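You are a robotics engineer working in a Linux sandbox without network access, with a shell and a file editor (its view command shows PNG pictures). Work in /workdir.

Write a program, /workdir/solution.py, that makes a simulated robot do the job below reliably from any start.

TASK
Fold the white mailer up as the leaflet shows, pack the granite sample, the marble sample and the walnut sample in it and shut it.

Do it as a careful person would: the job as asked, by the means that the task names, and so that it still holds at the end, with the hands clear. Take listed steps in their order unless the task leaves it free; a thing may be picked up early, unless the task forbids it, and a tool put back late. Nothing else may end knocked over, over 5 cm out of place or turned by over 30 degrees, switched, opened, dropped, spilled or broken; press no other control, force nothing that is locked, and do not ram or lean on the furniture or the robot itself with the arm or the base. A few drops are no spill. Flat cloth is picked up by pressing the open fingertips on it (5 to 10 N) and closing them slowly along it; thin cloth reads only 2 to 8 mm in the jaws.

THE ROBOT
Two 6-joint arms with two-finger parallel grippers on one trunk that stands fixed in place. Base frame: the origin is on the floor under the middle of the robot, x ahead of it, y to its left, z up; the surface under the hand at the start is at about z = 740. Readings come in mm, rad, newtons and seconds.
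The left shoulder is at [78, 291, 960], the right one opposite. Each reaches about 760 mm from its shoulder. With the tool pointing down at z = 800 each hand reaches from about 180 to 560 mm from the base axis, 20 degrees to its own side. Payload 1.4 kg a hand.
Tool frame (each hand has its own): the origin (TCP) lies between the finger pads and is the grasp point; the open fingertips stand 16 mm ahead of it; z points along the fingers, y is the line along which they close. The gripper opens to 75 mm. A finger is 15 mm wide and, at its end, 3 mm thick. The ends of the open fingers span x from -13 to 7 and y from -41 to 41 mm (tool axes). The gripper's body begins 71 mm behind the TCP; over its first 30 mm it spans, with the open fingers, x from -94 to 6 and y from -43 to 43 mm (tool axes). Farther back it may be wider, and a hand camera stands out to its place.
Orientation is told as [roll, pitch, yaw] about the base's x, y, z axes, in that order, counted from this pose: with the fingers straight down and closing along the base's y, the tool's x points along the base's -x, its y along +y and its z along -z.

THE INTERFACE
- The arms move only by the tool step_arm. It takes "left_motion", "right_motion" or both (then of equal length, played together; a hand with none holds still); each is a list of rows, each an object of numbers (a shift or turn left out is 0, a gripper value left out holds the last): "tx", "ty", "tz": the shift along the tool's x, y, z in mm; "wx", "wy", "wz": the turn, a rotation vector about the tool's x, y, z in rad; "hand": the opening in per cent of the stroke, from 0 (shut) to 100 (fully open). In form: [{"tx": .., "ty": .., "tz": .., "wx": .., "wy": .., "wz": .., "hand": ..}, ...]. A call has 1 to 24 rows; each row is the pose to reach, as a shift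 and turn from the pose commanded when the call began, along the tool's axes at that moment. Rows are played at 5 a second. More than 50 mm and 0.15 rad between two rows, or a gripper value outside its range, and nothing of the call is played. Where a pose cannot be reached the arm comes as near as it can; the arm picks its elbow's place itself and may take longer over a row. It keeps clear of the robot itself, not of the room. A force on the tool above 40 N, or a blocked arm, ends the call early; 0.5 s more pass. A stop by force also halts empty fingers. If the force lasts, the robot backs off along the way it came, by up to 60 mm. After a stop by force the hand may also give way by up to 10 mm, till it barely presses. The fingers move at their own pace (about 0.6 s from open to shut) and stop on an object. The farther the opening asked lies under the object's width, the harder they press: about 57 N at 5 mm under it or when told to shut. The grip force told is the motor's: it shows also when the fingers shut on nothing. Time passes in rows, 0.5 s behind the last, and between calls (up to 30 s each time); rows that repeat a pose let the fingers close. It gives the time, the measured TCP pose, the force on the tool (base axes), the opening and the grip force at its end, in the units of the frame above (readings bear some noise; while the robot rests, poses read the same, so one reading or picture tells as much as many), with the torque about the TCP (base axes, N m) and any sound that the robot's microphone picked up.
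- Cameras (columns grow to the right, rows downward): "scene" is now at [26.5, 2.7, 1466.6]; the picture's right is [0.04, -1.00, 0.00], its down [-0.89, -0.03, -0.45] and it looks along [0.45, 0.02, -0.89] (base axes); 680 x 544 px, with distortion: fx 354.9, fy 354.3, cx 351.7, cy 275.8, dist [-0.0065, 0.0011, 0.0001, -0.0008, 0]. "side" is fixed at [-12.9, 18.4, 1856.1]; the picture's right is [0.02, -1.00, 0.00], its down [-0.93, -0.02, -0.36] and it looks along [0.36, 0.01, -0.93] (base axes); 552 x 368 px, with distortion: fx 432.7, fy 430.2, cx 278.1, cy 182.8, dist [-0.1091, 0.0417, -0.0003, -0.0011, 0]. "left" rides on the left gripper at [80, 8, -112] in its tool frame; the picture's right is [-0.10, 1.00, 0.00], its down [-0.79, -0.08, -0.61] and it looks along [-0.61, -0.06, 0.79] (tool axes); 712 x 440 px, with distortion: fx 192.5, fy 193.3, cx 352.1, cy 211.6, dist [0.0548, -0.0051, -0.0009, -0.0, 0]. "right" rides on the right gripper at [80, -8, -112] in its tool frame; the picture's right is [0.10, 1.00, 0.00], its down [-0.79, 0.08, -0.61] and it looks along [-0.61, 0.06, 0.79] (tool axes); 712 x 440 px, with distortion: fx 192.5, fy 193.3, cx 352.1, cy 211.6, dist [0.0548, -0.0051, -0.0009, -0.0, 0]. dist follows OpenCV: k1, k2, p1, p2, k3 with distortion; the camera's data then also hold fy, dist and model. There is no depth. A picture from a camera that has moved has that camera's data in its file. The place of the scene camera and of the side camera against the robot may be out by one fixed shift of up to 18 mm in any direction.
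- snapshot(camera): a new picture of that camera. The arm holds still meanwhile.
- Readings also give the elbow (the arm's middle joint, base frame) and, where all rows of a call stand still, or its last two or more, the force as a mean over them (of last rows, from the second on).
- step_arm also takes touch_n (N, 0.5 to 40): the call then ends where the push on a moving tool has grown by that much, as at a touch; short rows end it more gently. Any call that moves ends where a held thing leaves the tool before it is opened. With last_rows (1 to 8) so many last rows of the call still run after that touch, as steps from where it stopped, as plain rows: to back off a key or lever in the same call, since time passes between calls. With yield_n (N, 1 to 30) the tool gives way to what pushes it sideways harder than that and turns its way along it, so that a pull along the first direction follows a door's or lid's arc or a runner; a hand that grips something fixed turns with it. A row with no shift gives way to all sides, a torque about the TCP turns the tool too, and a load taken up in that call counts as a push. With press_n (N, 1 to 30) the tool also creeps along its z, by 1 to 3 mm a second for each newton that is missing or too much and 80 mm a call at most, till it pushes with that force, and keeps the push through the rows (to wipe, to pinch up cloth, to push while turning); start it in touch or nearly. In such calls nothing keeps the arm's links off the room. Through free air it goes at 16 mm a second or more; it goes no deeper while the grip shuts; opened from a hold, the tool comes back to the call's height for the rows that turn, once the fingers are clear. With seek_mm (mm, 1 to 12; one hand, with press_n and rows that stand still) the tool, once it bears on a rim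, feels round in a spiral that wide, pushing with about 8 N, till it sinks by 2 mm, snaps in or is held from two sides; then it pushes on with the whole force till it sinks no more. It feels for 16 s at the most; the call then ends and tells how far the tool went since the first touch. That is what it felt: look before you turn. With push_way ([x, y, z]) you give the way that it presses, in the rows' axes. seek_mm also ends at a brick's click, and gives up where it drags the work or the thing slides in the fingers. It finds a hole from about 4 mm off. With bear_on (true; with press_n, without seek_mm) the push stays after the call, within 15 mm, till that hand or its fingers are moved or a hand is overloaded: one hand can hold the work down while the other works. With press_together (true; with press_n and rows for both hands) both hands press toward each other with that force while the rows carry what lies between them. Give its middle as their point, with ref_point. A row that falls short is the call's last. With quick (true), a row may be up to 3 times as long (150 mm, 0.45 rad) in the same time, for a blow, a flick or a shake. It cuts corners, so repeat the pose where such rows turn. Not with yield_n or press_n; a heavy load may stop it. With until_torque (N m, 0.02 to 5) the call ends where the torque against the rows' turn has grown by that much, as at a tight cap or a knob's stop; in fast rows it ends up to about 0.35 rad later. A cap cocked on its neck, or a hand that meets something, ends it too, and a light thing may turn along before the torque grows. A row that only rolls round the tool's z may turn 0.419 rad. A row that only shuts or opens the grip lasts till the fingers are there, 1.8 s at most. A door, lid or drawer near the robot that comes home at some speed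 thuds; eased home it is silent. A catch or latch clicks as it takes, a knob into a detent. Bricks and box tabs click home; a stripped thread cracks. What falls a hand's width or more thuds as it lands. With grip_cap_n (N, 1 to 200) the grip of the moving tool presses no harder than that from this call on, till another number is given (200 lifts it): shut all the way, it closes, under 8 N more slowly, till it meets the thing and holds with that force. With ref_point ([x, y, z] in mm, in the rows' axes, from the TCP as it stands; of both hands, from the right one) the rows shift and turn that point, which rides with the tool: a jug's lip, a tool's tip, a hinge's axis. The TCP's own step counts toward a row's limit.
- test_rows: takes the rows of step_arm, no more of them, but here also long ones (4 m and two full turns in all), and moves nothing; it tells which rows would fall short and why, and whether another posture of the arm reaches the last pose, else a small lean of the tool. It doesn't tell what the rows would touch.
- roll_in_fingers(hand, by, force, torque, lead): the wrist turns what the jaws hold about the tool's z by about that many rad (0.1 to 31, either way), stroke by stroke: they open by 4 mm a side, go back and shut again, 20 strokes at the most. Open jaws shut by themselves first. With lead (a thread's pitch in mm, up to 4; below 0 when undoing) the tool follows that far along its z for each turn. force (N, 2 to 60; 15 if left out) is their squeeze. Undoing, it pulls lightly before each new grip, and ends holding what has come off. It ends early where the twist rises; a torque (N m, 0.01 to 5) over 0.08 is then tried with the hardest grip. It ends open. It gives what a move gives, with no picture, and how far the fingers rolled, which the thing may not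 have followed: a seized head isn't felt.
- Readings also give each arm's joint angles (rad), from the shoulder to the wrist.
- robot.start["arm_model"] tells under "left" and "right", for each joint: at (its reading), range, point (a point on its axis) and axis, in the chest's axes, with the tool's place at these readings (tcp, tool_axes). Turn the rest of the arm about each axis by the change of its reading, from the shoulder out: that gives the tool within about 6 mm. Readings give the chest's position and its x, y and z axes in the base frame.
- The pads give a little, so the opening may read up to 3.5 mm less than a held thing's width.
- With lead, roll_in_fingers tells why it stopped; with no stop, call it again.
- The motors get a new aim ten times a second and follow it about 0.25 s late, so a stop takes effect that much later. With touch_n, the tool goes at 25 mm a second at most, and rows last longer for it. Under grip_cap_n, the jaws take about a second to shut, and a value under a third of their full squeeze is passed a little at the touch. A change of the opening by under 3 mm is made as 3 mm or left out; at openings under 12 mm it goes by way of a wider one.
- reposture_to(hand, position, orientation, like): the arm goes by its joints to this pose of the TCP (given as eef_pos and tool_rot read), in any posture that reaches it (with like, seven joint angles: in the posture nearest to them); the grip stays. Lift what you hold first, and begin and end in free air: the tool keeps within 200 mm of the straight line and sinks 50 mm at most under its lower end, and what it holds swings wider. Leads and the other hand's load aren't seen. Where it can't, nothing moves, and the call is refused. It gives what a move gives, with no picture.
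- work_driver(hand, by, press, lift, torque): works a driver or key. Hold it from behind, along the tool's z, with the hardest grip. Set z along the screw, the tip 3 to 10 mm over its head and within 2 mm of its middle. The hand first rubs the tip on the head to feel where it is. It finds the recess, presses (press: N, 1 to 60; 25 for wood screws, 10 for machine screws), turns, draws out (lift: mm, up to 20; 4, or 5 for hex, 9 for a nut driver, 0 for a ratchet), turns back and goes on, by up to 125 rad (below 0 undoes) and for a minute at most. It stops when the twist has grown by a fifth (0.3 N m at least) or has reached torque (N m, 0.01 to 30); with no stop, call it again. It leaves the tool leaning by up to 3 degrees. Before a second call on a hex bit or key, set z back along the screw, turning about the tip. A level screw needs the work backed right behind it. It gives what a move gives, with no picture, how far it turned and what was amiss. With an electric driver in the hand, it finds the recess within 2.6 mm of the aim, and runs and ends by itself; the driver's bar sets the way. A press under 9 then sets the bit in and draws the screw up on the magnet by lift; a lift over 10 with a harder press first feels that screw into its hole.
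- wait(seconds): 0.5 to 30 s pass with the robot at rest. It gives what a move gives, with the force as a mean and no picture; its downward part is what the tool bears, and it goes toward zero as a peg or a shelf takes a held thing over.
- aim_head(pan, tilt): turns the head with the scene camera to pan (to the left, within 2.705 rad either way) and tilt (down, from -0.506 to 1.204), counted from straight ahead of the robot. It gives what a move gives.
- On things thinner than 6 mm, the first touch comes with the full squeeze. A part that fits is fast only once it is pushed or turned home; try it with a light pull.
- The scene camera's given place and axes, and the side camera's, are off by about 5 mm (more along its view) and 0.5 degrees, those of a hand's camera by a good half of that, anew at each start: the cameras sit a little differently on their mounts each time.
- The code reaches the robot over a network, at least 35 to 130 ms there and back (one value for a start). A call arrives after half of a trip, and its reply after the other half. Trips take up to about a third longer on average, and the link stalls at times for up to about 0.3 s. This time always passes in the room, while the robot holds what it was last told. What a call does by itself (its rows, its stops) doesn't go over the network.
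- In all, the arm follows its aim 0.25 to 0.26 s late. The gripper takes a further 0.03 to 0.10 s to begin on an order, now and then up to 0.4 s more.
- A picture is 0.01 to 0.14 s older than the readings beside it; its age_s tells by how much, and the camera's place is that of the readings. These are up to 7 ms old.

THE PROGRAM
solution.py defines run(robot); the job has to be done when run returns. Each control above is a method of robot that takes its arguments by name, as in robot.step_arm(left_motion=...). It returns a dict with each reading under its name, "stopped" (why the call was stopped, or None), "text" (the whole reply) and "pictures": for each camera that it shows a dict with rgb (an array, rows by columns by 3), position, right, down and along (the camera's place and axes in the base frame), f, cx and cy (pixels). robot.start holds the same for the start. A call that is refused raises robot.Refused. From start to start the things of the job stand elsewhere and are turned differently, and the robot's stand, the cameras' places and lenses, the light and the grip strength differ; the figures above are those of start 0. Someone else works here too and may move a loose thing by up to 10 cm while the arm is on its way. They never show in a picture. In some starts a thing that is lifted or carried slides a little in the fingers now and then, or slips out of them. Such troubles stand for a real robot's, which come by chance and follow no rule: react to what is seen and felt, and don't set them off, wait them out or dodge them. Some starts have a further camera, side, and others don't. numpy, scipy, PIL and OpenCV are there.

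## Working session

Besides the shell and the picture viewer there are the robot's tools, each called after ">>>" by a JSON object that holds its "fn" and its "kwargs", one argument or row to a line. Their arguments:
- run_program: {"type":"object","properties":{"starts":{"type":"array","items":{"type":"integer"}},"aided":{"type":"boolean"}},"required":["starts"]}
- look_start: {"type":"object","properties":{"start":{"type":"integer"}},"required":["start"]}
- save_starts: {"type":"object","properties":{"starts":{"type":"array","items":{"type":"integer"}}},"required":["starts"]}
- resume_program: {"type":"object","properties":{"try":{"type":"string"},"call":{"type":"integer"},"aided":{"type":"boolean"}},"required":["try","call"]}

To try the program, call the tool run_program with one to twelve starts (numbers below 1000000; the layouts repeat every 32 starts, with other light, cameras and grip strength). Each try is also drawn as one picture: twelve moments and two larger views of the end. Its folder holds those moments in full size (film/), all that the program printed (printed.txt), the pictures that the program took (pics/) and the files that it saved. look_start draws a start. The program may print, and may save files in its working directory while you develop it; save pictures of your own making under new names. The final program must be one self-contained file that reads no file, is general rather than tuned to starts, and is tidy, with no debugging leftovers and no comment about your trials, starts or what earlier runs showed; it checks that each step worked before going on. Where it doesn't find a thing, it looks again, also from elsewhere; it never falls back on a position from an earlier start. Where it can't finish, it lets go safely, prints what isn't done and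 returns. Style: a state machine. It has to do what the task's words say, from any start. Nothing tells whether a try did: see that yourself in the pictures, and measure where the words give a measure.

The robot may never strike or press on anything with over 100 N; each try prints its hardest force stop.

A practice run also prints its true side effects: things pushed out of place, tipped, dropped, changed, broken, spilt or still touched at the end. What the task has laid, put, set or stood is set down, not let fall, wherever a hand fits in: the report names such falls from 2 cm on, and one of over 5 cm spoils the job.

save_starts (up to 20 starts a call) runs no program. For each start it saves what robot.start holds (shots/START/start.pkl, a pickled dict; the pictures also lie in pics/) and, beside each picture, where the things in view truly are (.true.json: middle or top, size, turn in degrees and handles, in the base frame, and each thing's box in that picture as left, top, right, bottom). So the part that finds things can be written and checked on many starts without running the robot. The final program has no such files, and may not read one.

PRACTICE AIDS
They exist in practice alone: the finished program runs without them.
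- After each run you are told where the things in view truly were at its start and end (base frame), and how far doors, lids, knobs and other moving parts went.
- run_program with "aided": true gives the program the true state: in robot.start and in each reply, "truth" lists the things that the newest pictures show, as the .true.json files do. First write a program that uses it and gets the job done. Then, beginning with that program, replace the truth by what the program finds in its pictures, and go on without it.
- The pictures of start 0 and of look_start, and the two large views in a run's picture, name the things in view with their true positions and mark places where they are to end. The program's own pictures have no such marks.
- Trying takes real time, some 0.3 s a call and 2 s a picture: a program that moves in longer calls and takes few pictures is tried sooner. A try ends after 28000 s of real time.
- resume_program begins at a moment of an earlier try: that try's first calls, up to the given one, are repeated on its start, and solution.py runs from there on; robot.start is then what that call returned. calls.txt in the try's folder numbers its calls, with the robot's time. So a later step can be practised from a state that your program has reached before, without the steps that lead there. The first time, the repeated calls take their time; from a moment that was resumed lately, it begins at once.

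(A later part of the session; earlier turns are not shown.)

>>> {"fn": "run_program", "kwargs": {
  "starts": [42,51,35,40],
  "aided": true
}}

```text
start 42: the program ran to its end; ended at 407 s after 361 calls; force stops 0; side effects: none; picture: runs/079_start42/film.png
truly, at the start (base frame, mm): white mailer middle [283.0, 25.0, 741.0], turned -80.0 degrees; granite sample middle [222.0, 404.0, 749.0], turned -110.0 degrees; white mailer inside top [287.0, 26.0, 743.0], turned -80.0 degrees; marble sample middle [409.0, 321.0, 749.0], turned -87.0 degrees; walnut sample middle [479.0, -182.0, 749.0], turned -68.0 degrees; white mailer right outer wall middle [307.0, -113.0, 741.0], turned to 0.0 degrees (shut 90.0, open 0.0); white mailer right front ear middle [216.0, -121.0, 741.0], turned to -0.0 degrees (shut 90.0, open 0.0); white mailer left inner wall middle [248.0, 231.0, 741.0], turned to 0.0 degrees (shut 90.0, open 0.0); white mailer right wall top middle [313.0, -147.0, 741.0], turned to 0.0 degrees (shut 90.0, open 0.0); white mailer front wall middle [192.0, 9.0, 741.0], turned to 0.0 degrees (shut 90.0, open 0.0); white mailer left wall top middle [254.0, 197.0, 741.0], turned to 0.0 degrees (shut 90.0, open 0.0); white mailer right back ear middle [396.0, -90.0, 741.0], turned to 0.0 degrees (shut 90.0, open 0.0); white mailer right inner wall middle [319.0, -181.0, 741.0], turned to 0.0 degrees (shut 90.0, open 0.0); white mailer back wall middle [375.0, 41.0, 741.0], turned to -0.0 degrees (shut 90.0, open 0.0); white mailer left outer wall middle [260.0, 163.0, 741.0], turned to 0.0 degrees (shut 90.0, open 0.0); white mailer left back ear middle [351.0, 171.0, 741.0], turned to 0.0 degrees (shut 90.0, open 0.0)
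truly, at the end (base frame, mm): white mailer middle [392.0, -14.0, 741.0], turned -88.0 degrees; granite sample middle [222.0, 404.0, 749.0], turned -110.0 degrees; white mailer inside top [396.0, -13.0, 743.0], turned -88.0 degrees; marble sample middle [409.0, 321.0, 749.0], turned -87.0 degrees; walnut sample middle [475.0, -368.0, 749.0], turned -92.0 degrees; white mailer left inner wall middle [385.0, 195.0, 742.0], turned to 0.0 degrees (shut 90.0, open 0.0); white mailer right inner wall middle [399.0, -223.0, 742.0], turned to -0.0 degrees (shut 90.0, open 0.0); white mailer left wall top middle [387.0, 161.0, 742.0], turned to 0.0 degrees (shut 90.0, open 0.0); white mailer right wall top middle [398.0, -188.0, 742.0], turned to -0.0 degrees (shut 90.0, open 0.0); white mailer right front ear middle [305.0, -149.0, 744.0], turned to 0.1 degrees (shut 90.0, open 0.0); white mailer left outer wall middle [388.0, 126.0, 742.0], turned to 0.1 degrees (shut 90.0, open 0.0); white mailer left front ear middle [297.0, 116.0, 744.0], turned to 0.0 degrees (shut 90.0, open 0.0); white mailer right outer wall middle [397.0, -154.0, 742.0], turned to 0.1 degrees (shut 90.0, open 0.0); white mailer left back ear middle [480.0, 122.0, 742.0], turned to 0.2 degrees (shut 90.0, open 0.0); white mailer right back ear middle [489.0, -143.0, 742.0], turned to 0.0 degrees (shut 90.0, open 0.0); white mailer front wall middle [300.0, -17.0, 744.0], turned to 5.1 degrees (shut 90.0, open 0.0)
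truly, parts that move: white mailer right outer wall turns from 90 (shut) to 0 (open) degrees: 0 at the start, 0 to 0.1 on the way, 0.1 at the end; white mailer right front ear turns from 90 (shut) to 0 (open) degrees: -0 at the start, -0 to 0.1 on the way, 0.1 at the end; white mailer left inner wall turns from 90 (shut) to 0 (open) degrees: 0 at the start, 0 to 0 on the way, 0 at the end; white mailer right wall top turns from 90 (shut) to 0 (open) degrees: 0 at the start, 0 to 0 on the way, -0 at the end; white mailer front wall turns from 90 (shut) to 0 (open) degrees: 0 at the start, 0 to 18.7 on the way, 5.1 at the end; white mailer left wall top turns from 90 (shut) to 0 (open) degrees: 0 at the start, 0 to 0 on the way, 0 at the end; white mailer right back ear turns from 90 (shut) to 0 (open) degrees: 0 at the start, 0 to 0 on the way, 0 at the end; white mailer right inner wall turns from 90 (shut) to 0 (open) degrees: 0 at the start, 0 to 0 on the way, -0 at the end
front wall: done
end front wall {'front wall': 8}

start 51: the program ran to its end; ended at 379 s after 327 calls; force stops 0; side effects: none; picture: runs/079_start51/film.png
truly, at the start (base frame, mm): white mailer middle [343.0, 57.0, 741.0], turned -143.0 degrees; granite sample middle [216.0, 379.0, 749.0], turned -100.0 degrees; white mailer inside top [346.0, 54.0, 743.0], turned -143.0 degrees; marble sample middle [444.0, 483.0, 749.0], turned 45.0 degrees; walnut sample middle [451.0, -370.0, 749.0], turned 14.0 degrees; white mailer right outer wall middle [231.0, -27.0, 741.0], turned to 0.0 degrees (shut 90.0, open 0.0); white mailer right back ear middle [293.0, -96.0, 741.0], turned to 0.0 degrees (shut 90.0, open 0.0); white mailer right wall top middle [204.0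, -48.0, 741.0], turned to 0.0 degrees (shut 90.0, open 0.0); white mailer right inner wall middle [176.0, -68.0, 741.0], turned to 0.0 degrees (shut 90.0, open 0.0); white mailer back wall middle [399.0, -17.0, 741.0], turned to -0.0 degrees (shut 90.0, open 0.0); white mailer right front ear middle [182.0, 51.0, 741.0], turned to -0.0 degrees (shut 90.0, open 0.0); white mailer left front ear middle [394.0, 210.0, 741.0], turned to -0.0 degrees (shut 90.0, open 0.0); white mailer right lid wing middle [358.0, -163.0, 741.0], turned to 0.0 degrees (shut 90.0, open 0.0); white mailer front wall middle [288.0, 131.0, 741.0], turned to 0.0 degrees (shut 90.0, open 0.0); white mailer lid middle [454.0, -90.0, 741.0], turned to -0.0 degrees (shut 90.0, open 0.0); white mailer left outer wall middle [455.0, 141.0, 741.0], turned to 0.0 degrees (shut 90.0, open 0.0)
truly, at the end (base frame, mm): white mailer middle [385.0, -13.0, 742.0], turned -90.0 degrees; granite sample middle [216.0, 379.0, 749.0], turned -100.0 degrees; white mailer inside top [389.0, -13.0, 743.0], turned -90.0 degrees; marble sample middle [444.0, 483.0, 749.0], turned 45.0 degrees; walnut sample middle [451.0, -370.0, 749.0], turned 14.0 degrees; white mailer left inner wall middle [385.0, 196.0, 742.0], turned to -0.0 degrees (shut 90.0, open 0.0); white mailer right inner wall middle [384.0, -222.0, 742.0], turned to -0.0 degrees (shut 90.0, open 0.0); white mailer left wall top middle [385.0, 162.0, 742.0], turned to 0.0 degrees (shut 90.0, open 0.0); white mailer right wall top middle [384.0, -188.0, 742.0], turned to 0.0 degrees (shut 90.0, open 0.0); white mailer left outer wall middle [385.0, 127.0, 742.0], turned to 0.1 degrees (shut 90.0, open 0.0); white mailer left front ear middle [294.0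, 119.0, 745.0], turned to 0.1 degrees (shut 90.0, open 0.0); white mailer right outer wall middle [385.0, -153.0, 742.0], turned to 0.1 degrees (shut 90.0, open 0.0); white mailer right front ear middle [293.0, -145.0, 745.0], turned to 0.0 degrees (shut 90.0, open 0.0); white mailer right back ear middle [476.0, -146.0, 742.0], turned to 0.2 degrees (shut 90.0, open 0.0); white mailer left back ear middle [477.0, 119.0, 742.0], turned to 0.0 degrees (shut 90.0, open 0.0); white mailer front wall middle [292.0, -13.0, 745.0], turned to 6.0 degrees (shut 90.0, open 0.0)
truly, parts that move: white mailer right outer wall turns from 90 (shut) to 0 (open) degrees: 0 at the start, 0 to 0.1 on the way, 0.1 at the end; white mailer right back ear turns from 90 (shut) to 0 (open) degrees: 0 at the start, 0 to 0.2 on the way, 0.2 at the end; white mailer right wall top turns from 90 (shut) to 0 (open) degrees: 0 at the start, 0 to 0 on the way, 0 at the end; white mailer right inner wall turns from 90 (shut) to 0 (open) degrees: 0 at the start, 0 to 0 on the way, -0 at the end; white mailer back wall turns from 90 (shut) to 0 (open) degrees: -0 at the start, -0 to -0 on the way, -0 at the end; white mailer right front ear turns from 90 (shut) to 0 (open) degrees: -0 at the start, -0 to -0 on the way, 0 at the end; white mailer left front ear turns from 90 (shut) to 0 (open) degrees: -0 at the start, -0 to 0.2 on the way, 0.1 at the end; white mailer right lid wing turns from 90 (shut) to 0 (open) degrees: 0 at the start, 0 to 0 on the way, 0 at the end
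front wall: done
end front wall {'front wall': 8}

start 35: the program ran to its end; ended at 658 s after 601 calls; force stops 0; side effects: none; picture: runs/079_start35/film.png
truly, at the start (base frame, mm): white mailer middle [355.0, -81.0, 741.0], turned -143.0 degrees; granite sample middle [499.0, 224.0, 749.0], turned -163.0 degrees; white mailer inside top [357.0, -84.0, 743.0], turned -143.0 degrees; marble sample middle [360.0, 250.0, 749.0], turned -23.0 degrees; walnut sample middle [249.0, -346.0, 749.0], turned -53.0 degrees; white mailer right outer wall middle [242.0, -165.0, 741.0], turned to 0.0 degrees (shut 90.0, open 0.0); white mailer left front ear middle [406.0, 72.0, 741.0], turned to -0.0 degrees (shut 90.0, open 0.0); white mailer front wall middle [299.0, -7.0, 741.0], turned to 0.0 degrees (shut 90.0, open 0.0); white mailer right back ear middle [303.0, -234.0, 741.0], turned to 0.0 degrees (shut 90.0, open 0.0); white mailer back wall middle [410.0, -156.0, 741.0], turned to -0.0 degrees (shut 90.0, open 0.0); white mailer right wall top middle [214.0, -185.0, 741.0], turned to 0.0 degrees (shut 90.0, open 0.0); white mailer right front ear middle [194.0, -86.0, 741.0], turned to -0.0 degrees (shut 90.0, open 0.0); white mailer right inner wall middle [187.0, -206.0, 741.0], turned to 0.0 degrees (shut 90.0, open 0.0); white mailer left outer wall middle [467.0, 3.0, 741.0], turned to 0.0 degrees (shut 90.0, open 0.0); white mailer right lid wing middle [369.0, -302.0, 741.0], turned to 0.0 degrees (shut 90.0, open 0.0); white mailer lid middle [465.0, -229.0, 741.0], turned to -0.0 degrees (shut 90.0, open 0.0)
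truly, at the end (base frame, mm): white mailer middle [388.0, -31.0, 742.0], turned -87.0 degrees; granite sample middle [466.0, 327.0, 749.0], turned -143.0 degrees; white mailer inside top [392.0, -31.0, 743.0], turned -87.0 degrees; marble sample middle [357.0, 324.0, 749.0], turned -11.0 degrees; walnut sample middle [353.0, -417.0, 749.0], turned -61.0 degrees; white mailer left inner wall middle [377.0, 177.0, 742.0], turned to 0.0 degrees (shut 90.0, open 0.0); white mailer right inner wall middle [398.0, -240.0, 742.0], turned to -0.0 degrees (shut 90.0, open 0.0); white mailer left wall top middle [379.0, 143.0, 742.0], turned to 0.0 degrees (shut 90.0, open 0.0); white mailer right wall top middle [397.0, -206.0, 742.0], turned to -0.1 degrees (shut 90.0, open 0.0); white mailer right front ear middle [303.0, -168.0, 744.0], turned to -0.0 degrees (shut 90.0, open 0.0); white mailer left outer wall middle [381.0, 108.0, 742.0], turned to 0.1 degrees (shut 90.0, open 0.0); white mailer left front ear middle [290.0, 96.0, 744.0], turned to -0.0 degrees (shut 90.0, open 0.0); white mailer right outer wall middle [395.0, -171.0, 742.0], turned to 0.1 degrees (shut 90.0, open 0.0); white mailer left back ear middle [473.0, 105.0, 742.0], turned to 0.1 degrees (shut 90.0, open 0.0); white mailer right back ear middle [486.0, -159.0, 742.0], turned to 0.1 degrees (shut 90.0, open 0.0); white mailer front wall middle [295.0, -36.0, 745.0], turned to 5.6 degrees (shut 90.0, open 0.0)
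truly, parts that move: white mailer right outer wall turns from 90 (shut) to 0 (open) degrees: 0 at the start, 0 to 0.1 on the way, 0.1 at the end; white mailer left front ear turns from 90 (shut) to 0 (open) degrees: -0 at the start, -0 to -0 on the way, -0 at the end; white mailer front wall turns from 90 (shut) to 0 (open) degrees: 0 at the start, 0 to 19.7 on the way, 5.6 at the end; white mailer right back ear turns from 90 (shut) to 0 (open) degrees: 0 at the start, 0 to 0.4 on the way, 0.1 at the end; white mailer back wall turns from 90 (shut) to 0 (open) degrees: -0 at the start, -0 to -0 on the way, -0 at the end; white mailer right wall top turns from 90 (shut) to 0 (open) degrees: 0 at the start, -0.1 to 0 on the way, -0.1 at the end; white mailer right front ear turns from 90 (shut) to 0 (open) degrees: -0 at the start, -0 to -0 on the way, -0 at the end; white mailer right inner wall turns from 90 (shut) to 0 (open) degrees: 0 at the start, 0 to 0 on the way, -0 at the end
front wall: the mailer has moved
front wall: done
end front wall {'find samples': 1, 'clear bench': 3, 'front wall': 8}

start 40: the program ran to its end; ended at 596 s after 551 calls; force stops 0; side effects: none; picture: runs/079_start40/film.png
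truly, at the start (base frame, mm): white mailer middle [452.0, -105.0, 741.0], turned -110.0 degrees; granite sample middle [453.0, 349.0, 749.0], turned -163.0 degrees; white mailer inside top [456.0, -106.0, 743.0], turned -110.0 degrees; marble sample middle [572.0, 286.0, 749.0], turned -86.0 degrees; walnut sample middle [573.0, -395.0, 749.0], turned -64.0 degrees; white mailer right front ear middle [320.0, -197.0, 741.0], turned to -0.0 degrees (shut 90.0, open 0.0); white mailer right outer wall middle [404.0, -236.0, 741.0], turned to 0.0 degrees (shut 90.0, open 0.0); white mailer front wall middle [365.0, -73.0, 741.0], turned to 0.0 degrees (shut 90.0, open 0.0); white mailer right wall top middle [391.0, -269.0, 741.0], turned to 0.0 degrees (shut 90.0, open 0.0); white mailer right inner wall middle [380.0, -301.0, 741.0], turned to 0.0 degrees (shut 90.0, open 0.0); white mailer left front ear middle [411.0, 51.0, 741.0], turned to -0.0 degrees (shut 90.0, open 0.0); white mailer right back ear middle [492.0, -261.0, 741.0], turned to 0.0 degrees (shut 90.0, open 0.0); white mailer back wall middle [539.0, -137.0, 741.0], turned to -0.0 degrees (shut 90.0, open 0.0); white mailer left outer wall middle [500.0, 27.0, 741.0], turned to 0.0 degrees (shut 90.0, open 0.0); white mailer left wall top middle [512.0, 59.0, 741.0], turned to 0.0 degrees (shut 90.0, open 0.0); white mailer left inner wall middle [524.0, 92.0, 741.0], turned to 0.0 degrees (shut 90.0, open 0.0)
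truly, at the end (base frame, mm): white mailer middle [458.0, -6.0, 742.0], turned -81.0 degrees; granite sample middle [453.0, 349.0, 749.0], turned -163.0 degrees; white mailer inside top [462.0, -6.0, 743.0], turned -81.0 degrees; marble sample middle [572.0, 286.0, 749.0], turned -86.0 degrees; walnut sample middle [573.0, -395.0, 749.0], turned -64.0 degrees; white mailer left inner wall middle [425.0, 200.0, 742.0], turned to 0.0 degrees (shut 90.0, open 0.0); white mailer right inner wall middle [490.0, -213.0, 742.0], turned to -0.0 degrees (shut 90.0, open 0.0); white mailer left wall top middle [431.0, 166.0, 742.0], turned to 0.0 degrees (shut 90.0, open 0.0); white mailer right wall top middle [485.0, -179.0, 742.0], turned to -0.0 degrees (shut 90.0, open 0.0); white mailer right front ear middle [388.0, -151.0, 743.0], turned to -0.2 degrees (shut 90.0, open 0.0); white mailer left front ear middle [347.0, 110.0, 743.0], turned to -0.0 degrees (shut 90.0, open 0.0); white mailer left outer wall middle [436.0, 132.0, 742.0], turned to -0.0 degrees (shut 90.0, open 0.0); white mailer right outer wall middle [480.0, -145.0, 742.0], turned to 0.0 degrees (shut 90.0, open 0.0); white mailer left back ear middle [528.0, 139.0, 742.0], turned to 0.0 degrees (shut 90.0, open 0.0); white mailer right back ear middle [569.0, -123.0, 742.0], turned to 0.1 degrees (shut 90.0, open 0.0); white mailer front wall middle [366.0, -21.0, 743.0], turned to 3.4 degrees (shut 90.0, open 0.0)
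truly, parts that move: white mailer right front ear turns from 90 (shut) to 0 (open) degrees: -0 at the start, -0.2 to -0 on the way, -0.2 at the end; white mailer right outer wall turns from 90 (shut) to 0 (open) degrees: 0 at the start, 0 to 0.1 on the way, 0 at the end; white mailer front wall turns from 90 (shut) to 0 (open) degrees: 0 at the start, 0 to 16.9 on the way, 3.4 at the end; white mailer right wall top turns from 90 (shut) to 0 (open) degrees: 0 at the start, 0 to 0 on the way, -0 at the end; white mailer right inner wall turns from 90 (shut) to 0 (open) degrees: 0 at the start, 0 to 0 on the way, -0 at the end; white mailer left front ear turns from 90 (shut) to 0 (open) degrees: -0 at the start, -0 to 0.1 on the way, -0 at the end; white mailer right back ear turns from 90 (shut) to 0 (open) degrees: 0 at the start, 0 to 0.1 on the way, 0.1 at the end; white mailer back wall turns from 90 (shut) to 0 (open) degrees: -0 at the start, -0 to -0 on the way, -0 at the end
front wall: the mailer has moved
front wall: done
end front wall {'front wall': 8, 'place mailer': 2}
```

```bash
cd /workdir; ls runs | tail -20; grep TRIAL /workdir/runs/079_*/log.txt | cut -c1-260
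```

```text
077_start38
077_start40
077_start45
077_start50
077_start51
077_start52
078_start32
078_start34
078_start36
078_start38
078_start42
078_start44
078_start46
078_start48
078_start51
078_start53
079_start35
079_start40
079_start42
079_start51
/workdir/runs/079_start35/log.txt:[219]   TRIAL (0.03, 0.19) 13 0 6 HELD rise 1.8 pad 6.0 angle 3.6 rest 1.1
/workdir/runs/079_start35/log.txt:[237]   TRIAL (0, 0.19) 13 0 6 HELD rise 1.7 pad 5.4 angle 3.8 rest 1.0
/workdir/runs/079_start35/log.txt:[252]   TRIAL (-0.04, 0.19) 13 0 6 HELD rise 1.6 pad 6.1 angle 4.6 rest 1.0
/workdir/runs/079_start35/log.txt:[268]   TRIAL (0, 0.13) 13 0 6 HELD rise 1.6 pad 6.0 angle 4.1 rest 1.3
/workdir/runs/079_start35/log.txt:[284]   TRIAL (0, 0.25) 13 0 6 HELD rise 1.6 pad 5.7 angle 4.5 rest 1.1
/workdir/runs/079_start35/log.txt:[301]   TRIAL (0, 0.19) 13 0.05 6 HELD rise 1.6 pad 5.3 angle 3.7 rest 1.0
/workdir/runs/079_start35/log.txt:[317]   TRIAL (0, 0.19) 13 -0.05 6 HELD rise 1.7 pad 6.1 angle 4.4 rest 1.0
/workdir/runs/079_start35/log.txt:[331]   TRIAL (0.03, 0.19) 10 0 6 HELD rise 1.5 pad 5.4 angle 4.2 rest 1.0
/workdir/runs/079_start35/log.txt:[344]   TRIAL (0.03, 0.19) 8 0 6 HELD rise 1.0 pad 5.3 angle 4.1 rest 1.2
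/workdir/runs/079_start35/log.txt:[360]   TRIAL (0, 0.19) 17 0 6 HELD rise 2.9 pad 7.1 angle 5.2 rest 1.0
/workdir/runs/079_start35/log.txt:[400]   TRIAL (0.03, 0.19) 13 0 6 HELD rise 1.5 pad 5.5 angle 3.8 rest 1.1
/workdir/runs/079_start35/log.txt:[416]   TRIAL (0, 0.19) 13 0 6 HELD rise 1.9 pad 5.3 angle 3.2 rest 1.1
/workdir/runs/079_start35/log.txt:[431]   TRIAL (-0.04, 0.19) 13 0 6 HELD rise 1.8 pad 6.8 angle 4.9 rest 1.0
/workdir/runs/079_start35/log.txt:[447]   TRIAL (0, 0.13) 13 0 6 HELD rise 1.3 pad 5.3 angle 3.3 rest 1.2
/workdir/runs/079_start35/log.txt:[462]   TRIAL (0, 0.25) 13 0 6 HELD rise 2.3 pad 6.5 angle 4.7 rest 0.8
/workdir/runs/079_start35/log.txt:[478]   TRIAL (0, 0.19) 13 0.05 6 HELD rise 1.9 pad 5.8 angle 4.0 rest 1.1
/workdir/runs/079_start35/log.txt:[494]   TRIAL (0, 0.19) 13 -0.05 6 HELD rise 1.8 pad 5.5 angle 3.8 rest 1.1
/workdir/runs/079_start35/log.txt:[507]   TRIAL (0.03, 0.19) 10 0 6 HELD rise 1.2 pad 5.2 angle 4.4 rest 1.0
/workdir/runs/079_start35/log.txt:[520]   TRIAL (0.03, 0.19) 8 0 6 HELD rise 1.2 pad 5.6 angle 4.6 rest 0.9
/workdir/runs/079_start35/log.txt:[536]   TRIAL (0, 0.19) 17 0 6 HELD rise 3.9 pad 7.4 angle 5.5 rest 1.0
/workdir/runs/079_start35/log.txt:[552]   TRIAL (-0.04, 0.19) 17 0 6 HELD rise 2.2 pad 7.0 angle 5.1 rest 1.1
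/workdir/runs/079_start35/log.txt:[566]   TRIAL (0, 0.19) 9 0 14 HELD rise 1.5 pad 12.6 angle 10.4 rest 0.9
/workdir/runs/079_start35/log.txt:[582]   TRIAL (0, 0.19) 13 0 24 HELD rise 2.3 pad 23.1 angle 19.7 rest 5.6
/workdir/runs/079_start40/log.txt:[116]   TRIAL (0.03, 0.19) 13 0 6 HELD rise 2.7 pad 5.4 angle 2.1 rest 0.4
/workdir/runs/079_start40/log.txt:[134]   TRIAL (0, 0.19) 13 0 6 HELD rise 3.1 pad 7.2 angle 3.7 rest 1.2
/workdir/runs/079_start40/log.txt:[150]   TRIAL (-0.04, 0.19) 13 0 6 HELD rise 2.8 pad 5.7 angle 3.2 rest 1.3
/workdir/runs/079_start40/log.txt:[166]   TRIAL (0, 0.13) 13 0 6 HELD rise 2.8 pad 6.3 angle 2.8 rest 1.0
/workdir/runs/079_start40/log.txt:[181]   TRIAL (0, 0.25) 13 0 6 HELD rise 3.9 pad 7.4 angle 4.3 rest 1.1
/workdir/runs/079_start40/log.txt:[197]   TRIAL (0, 0.19) 13 0.05 6 HELD rise 2.9 pad 6.1 angle 3.1 rest 1.1
/workdir/runs/079_start40/log.txt:[214]   TRIAL (0, 0.19) 13 -0.05 6 HELD rise 2.9 pad 6.0 angle 3.5 rest 1.3
/workdir/runs/079_start40/log.txt:[228]   TRIAL (0.03, 0.19) 10 0 6 HELD rise 2.6 pad 6.2 angle 3.8 rest 1.3
/workdir/runs/079_start40/log.txt:[242]   TRIAL (0.03, 0.19) 8 0 6 HELD rise 2.1 pad 5.3 angle 3.7 rest 1.2
/workdir/runs/079_start40/log.txt:[258]   TRIAL (0, 0.19) 17 0 6 HELD rise 4.6 pad 8.9 angle 5.7 rest 1.1
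/workdir/runs/079_start40/log.txt:[330]   TRIAL (0.03, 0.19) 13 0 6 HELD rise 2.8 pad 5.5 angle 2.7 rest 0.8
/workdir/runs/079_start40/log.txt:[345]   TRIAL (0, 0.19) 13 0 6 HELD rise 3.1 pad 6.5 angle 3.3 rest 1.3
/workdir/runs/079_start40/log.txt:[361]   TRIAL (-0.04, 0.19) 13 0 6 HELD rise 3.3 pad 6.1 angle 3.9 rest 1.3
/workdir/runs/079_start40/log.txt:[377]   TRIAL (0, 0.13) 13 0 6 HELD rise 2.1 pad 6.4 angle 3.0 rest 0.3
/workdir/runs/079_start40/log.txt:[393]   TRIAL (0, 0.25) 13 0 6 HELD rise 2.7 pad 6.1 angle 2.2 rest 1.2
/workdir/runs/079_start40/log.txt:[409]   TRIAL (0, 0.19) 13 0.05 6 HELD rise 2.4 pad 6.1 angle 3.5 rest 1.3
/workdir/runs/079_start40/log.txt:[425]   TRIAL (0, 0.19) 13 -0.05 6 HELD rise 2.7 pad 6.0 angle 3.8 rest 1.1
/workdir/runs/079_start40/log.txt:[440]   TRIAL (0.03, 0.19) 10 0 6 HELD rise 2.3 pad 6.1 angle 3.5 rest 0.9
/workdir/runs/079_start40/log.txt:[454]   TRIAL (0.03, 0.19) 8 0 6 HELD rise 2.0 pad 5.6 angle 3.0 rest 1.3
/workdir/runs/079_start40/log.txt:[470]   TRIAL (0, 0.19) 17 0 6 HELD rise 3.7 pad 7.7 angle 4.4 rest 1.2
/workdir/runs/079_start40/log.txt:[486]   TRIAL (-0.04, 0.19) 17 0 6 HELD rise 3.7 pad 7.0 angle 3.5 rest 1.2
/workdir/runs/079_start40/log.txt:[500]   TRIAL (0, 0.19) 9 0 14 HELD rise 2.3 pad 13.3 angle 10.7 rest 0.7
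/workdir/runs/079_start40/log.txt:[516]   TRIAL (0, 0.19) 13 0 24 HELD rise 2.8 pad 21.3 angle 16.9 rest 3.7
/workdir/runs/079_start42/log.txt:[153]   TRIAL (0.03, 0.19) 13 0 6 HELD rise 2.4 pad 6.2 angle 3.1 rest 1.3
/workdir/runs/079_start42/log.txt:[169]   TRIAL (0, 0.19) 13 0 6 HELD rise 3.2 pad 4.6 angle 2.4 rest 1.3
/workdir/runs/079_start42/log.txt:[185]   TRIAL (-0.04, 0.19) 13 0 6 HELD rise 2.7 pad 5.6 angle 3.2 rest 1.2
/workdir/runs/079_start42/log.txt:[202]   TRIAL (0, 0.13) 13 0 6 HELD rise 2.8 pad 6.4 angle 3.3 rest 1.2
/workdir/runs/079_start42/log.txt:[219]   TRIAL (0, 0.25) 13 0 6 HELD rise 2.9 pad 5.4 angle 2.7 rest 1.2
/workdir/runs/079_start42/log.txt:[235]   TRIAL (0, 0.19) 13 0.05 6 HELD rise 2.3 pad 5.4 angle 3.0 rest 1.3
/workdir/runs/079_start42/log.txt:[250]   TRIAL (0, 0.19) 13 -0.05 6 HELD rise 2.3 pad 7.0 angle 4.7 rest 1.0
/workdir/runs/079_start42/log.txt:[265]   TRIAL (0.03, 0.19) 10 0 6 HELD rise 2.0 pad 4.8 angle 3.1 rest 1.3
/workdir/runs/079_start42/log.txt:[280]   TRIAL (0.03, 0.19) 8 0 6 HELD rise 1.8 pad 3.9 angle 2.3 rest 1.3
/workdir/runs/079_start42/log.txt:[296]   TRIAL (0, 0.19) 17 0 6 HELD rise 3.4 pad 6.1 angle 3.3 rest 1.3
/workdir/runs/079_start42/log.txt:[312]   TRIAL (-0.04, 0.19) 17 0 6 HELD rise 2.8 pad 7.9 angle 5.0 rest 1.2
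/workdir/runs/079_start42/log.txt:[326]   TRIAL (0, 0.19) 9 0 14 HELD rise 2.3 pad 12.5 angle 9.5 rest 1.1
/workdir/runs/079_start42/log.txt:[342]   TRIAL (0, 0.19) 13 0 24 HELD rise 2.5 pad 22.3 angle 18.7 rest 5.1
/workdir/runs/079_start51/log.txt:[119]   TRIAL (0.03, 0.19) 13 0 6 HELD rise 2.3 pad 6.3 angle 3.2 rest 1.2
/workdir/runs/079_start51/log.txt:[134]   TRIAL (0, 0.19) 13 0 6 HELD rise 2.5 pad 5.5 angle 3.8 rest 1.1
/workdir/runs/079_start51/log.txt:[150]   TRIAL (-0.04, 0.19) 13 0 6 HELD rise 1.7 pad 5.6 angle 3.8 rest 1.2
/workdir/runs/079_start51/log.txt:[166]   TRIAL (0, 0.13) 13 0 6 HELD rise 1.9 pad 5.7 angle 3.0 rest 1.3
/workdir/runs/079_start51/log.txt:[184]   TRIAL (0, 0.25) 13 0 6 HELD rise 2.3 pad 7.0 angle 4.9 rest 0.9
/workdir/runs/079_start51/log.txt:[199]   TRIAL (0, 0.19) 13 0.05 6 HELD rise 2.1 pad 5.8 angle 3.6 rest 1.1
/workdir/runs/079_start51/log.txt:[214]   TRIAL (0, 0.19) 13 -0.05 6 HELD rise 1.9 pad 6.2 angle 4.3 rest 1.1
/workdir/runs/079_start51/log.txt:[227]   TRIAL (0.03, 0.19) 10 0 6 HELD rise 2.0 pad 6.1 angle 4.0 rest 1.0
/workdir/runs/079_start51/log.txt:[242]   TRIAL (0.03, 0.19) 8 0 6 HELD rise 1.9 pad 5.4 angle 3.6 rest 1.2
/workdir/runs/079_start51/log.txt:[260]   TRIAL (0, 0.19) 17 0 6 HELD rise 3.0 pad 7.2 angle 4.8 rest 1.1
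/workdir/runs/079_start51/log.txt:[275]   TRIAL (-0.04, 0.19) 17 0 6 HELD rise 2.6 pad 7.2 angle 4.6 rest 1.0
/workdir/runs/079_start51/log.txt:[291]   TRIAL (0, 0.19) 9 0 14 HELD rise 1.6 pad 13.7 angle 11.0 rest 0.8
/workdir/runs/079_start51/log.txt:[308]   TRIAL (0, 0.19) 13 0 24 HELD rise 2.2 pad 23.1 angle 20.0 rest 6.0
```

```bash
cd /workdir; cat /tmp/x1.py; wc -l dev/lib/*.py
```

```text
def truth_front(job):
    D.truth={}; job.rig.picture(); job.rig.picture(job.right.arm); t=D.truth.get('white mailer front wall'); return t['now'] if t else -99
def trial(job,pointing,force,yaw=0,top=6):
    w=job.right; flap=Flap(w,(35,-61.5),(0,-1),(1,yaw,0),pointing); radius=63.2
    height=flap.engage(radius,force); z0=flap.pad()[2]
    w.move([flap.step(radius-4,a,height,force,4*min(1,a/18)) for a in np.linspace(0,top,4)],3)
    pad=flap.pad(); held=pad@flap.outward>40; a=truth_front(job)
    down=[flap.step(radius-2,0.3*top,0,0.6*force,1),flap.step(radius+3,top/2),flap.step(radius+15,top/2)]
    w.move((down if held else [])+[flap.step(radius+15,top/2,50)],10,brace=np.zeros(3))
    say('  TRIAL',pointing[:2],force,yaw,top,'HELD' if held else 'slip',f'rise {z0-height:.1f} pad {pad[2]-height:.1f} angle {a:.1f} rest {truth_front(job):.1f}')
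    job.confirm(w.arm)
def exp(job,again):
    job.left.pin((10,18,3),(-0.7,-0.1,-1),(0.7,-1,0),22)
    for p,f,y in [((.03,.19),13,0),((0,.19),13,0),((-.04,.19),13,0),((0,.13),13,0),((0,.25),13,0),((0,.19),13,.05),((0,.19),13,-.05),((.03,.19),10,0),((.03,.19),8,0),((0,.19),17,0),((-.04,.19),17,0)]:
        trial(job,(*p,-1),f,y)
    trial(job,(0,.19,-1),9,0,14); trial(job,(0,.19,-1),13,0,24)
    job.tries['front wall']=9; raise Trouble('done')
STATES['front wall']=STATES['front wall']._replace(act=exp)
   258 dev/lib/a_kin.py
   137 dev/lib/b_rig.py
   122 dev/lib/c_box.py
   332 dev/lib/d_see.py
   121 dev/lib/e_bench.py
   594 dev/lib/f_fold.py
   350 dev/lib/g_carry.py
   283 dev/lib/h_job.py
   119 dev/lib/x_dev.py
  2316 total
```

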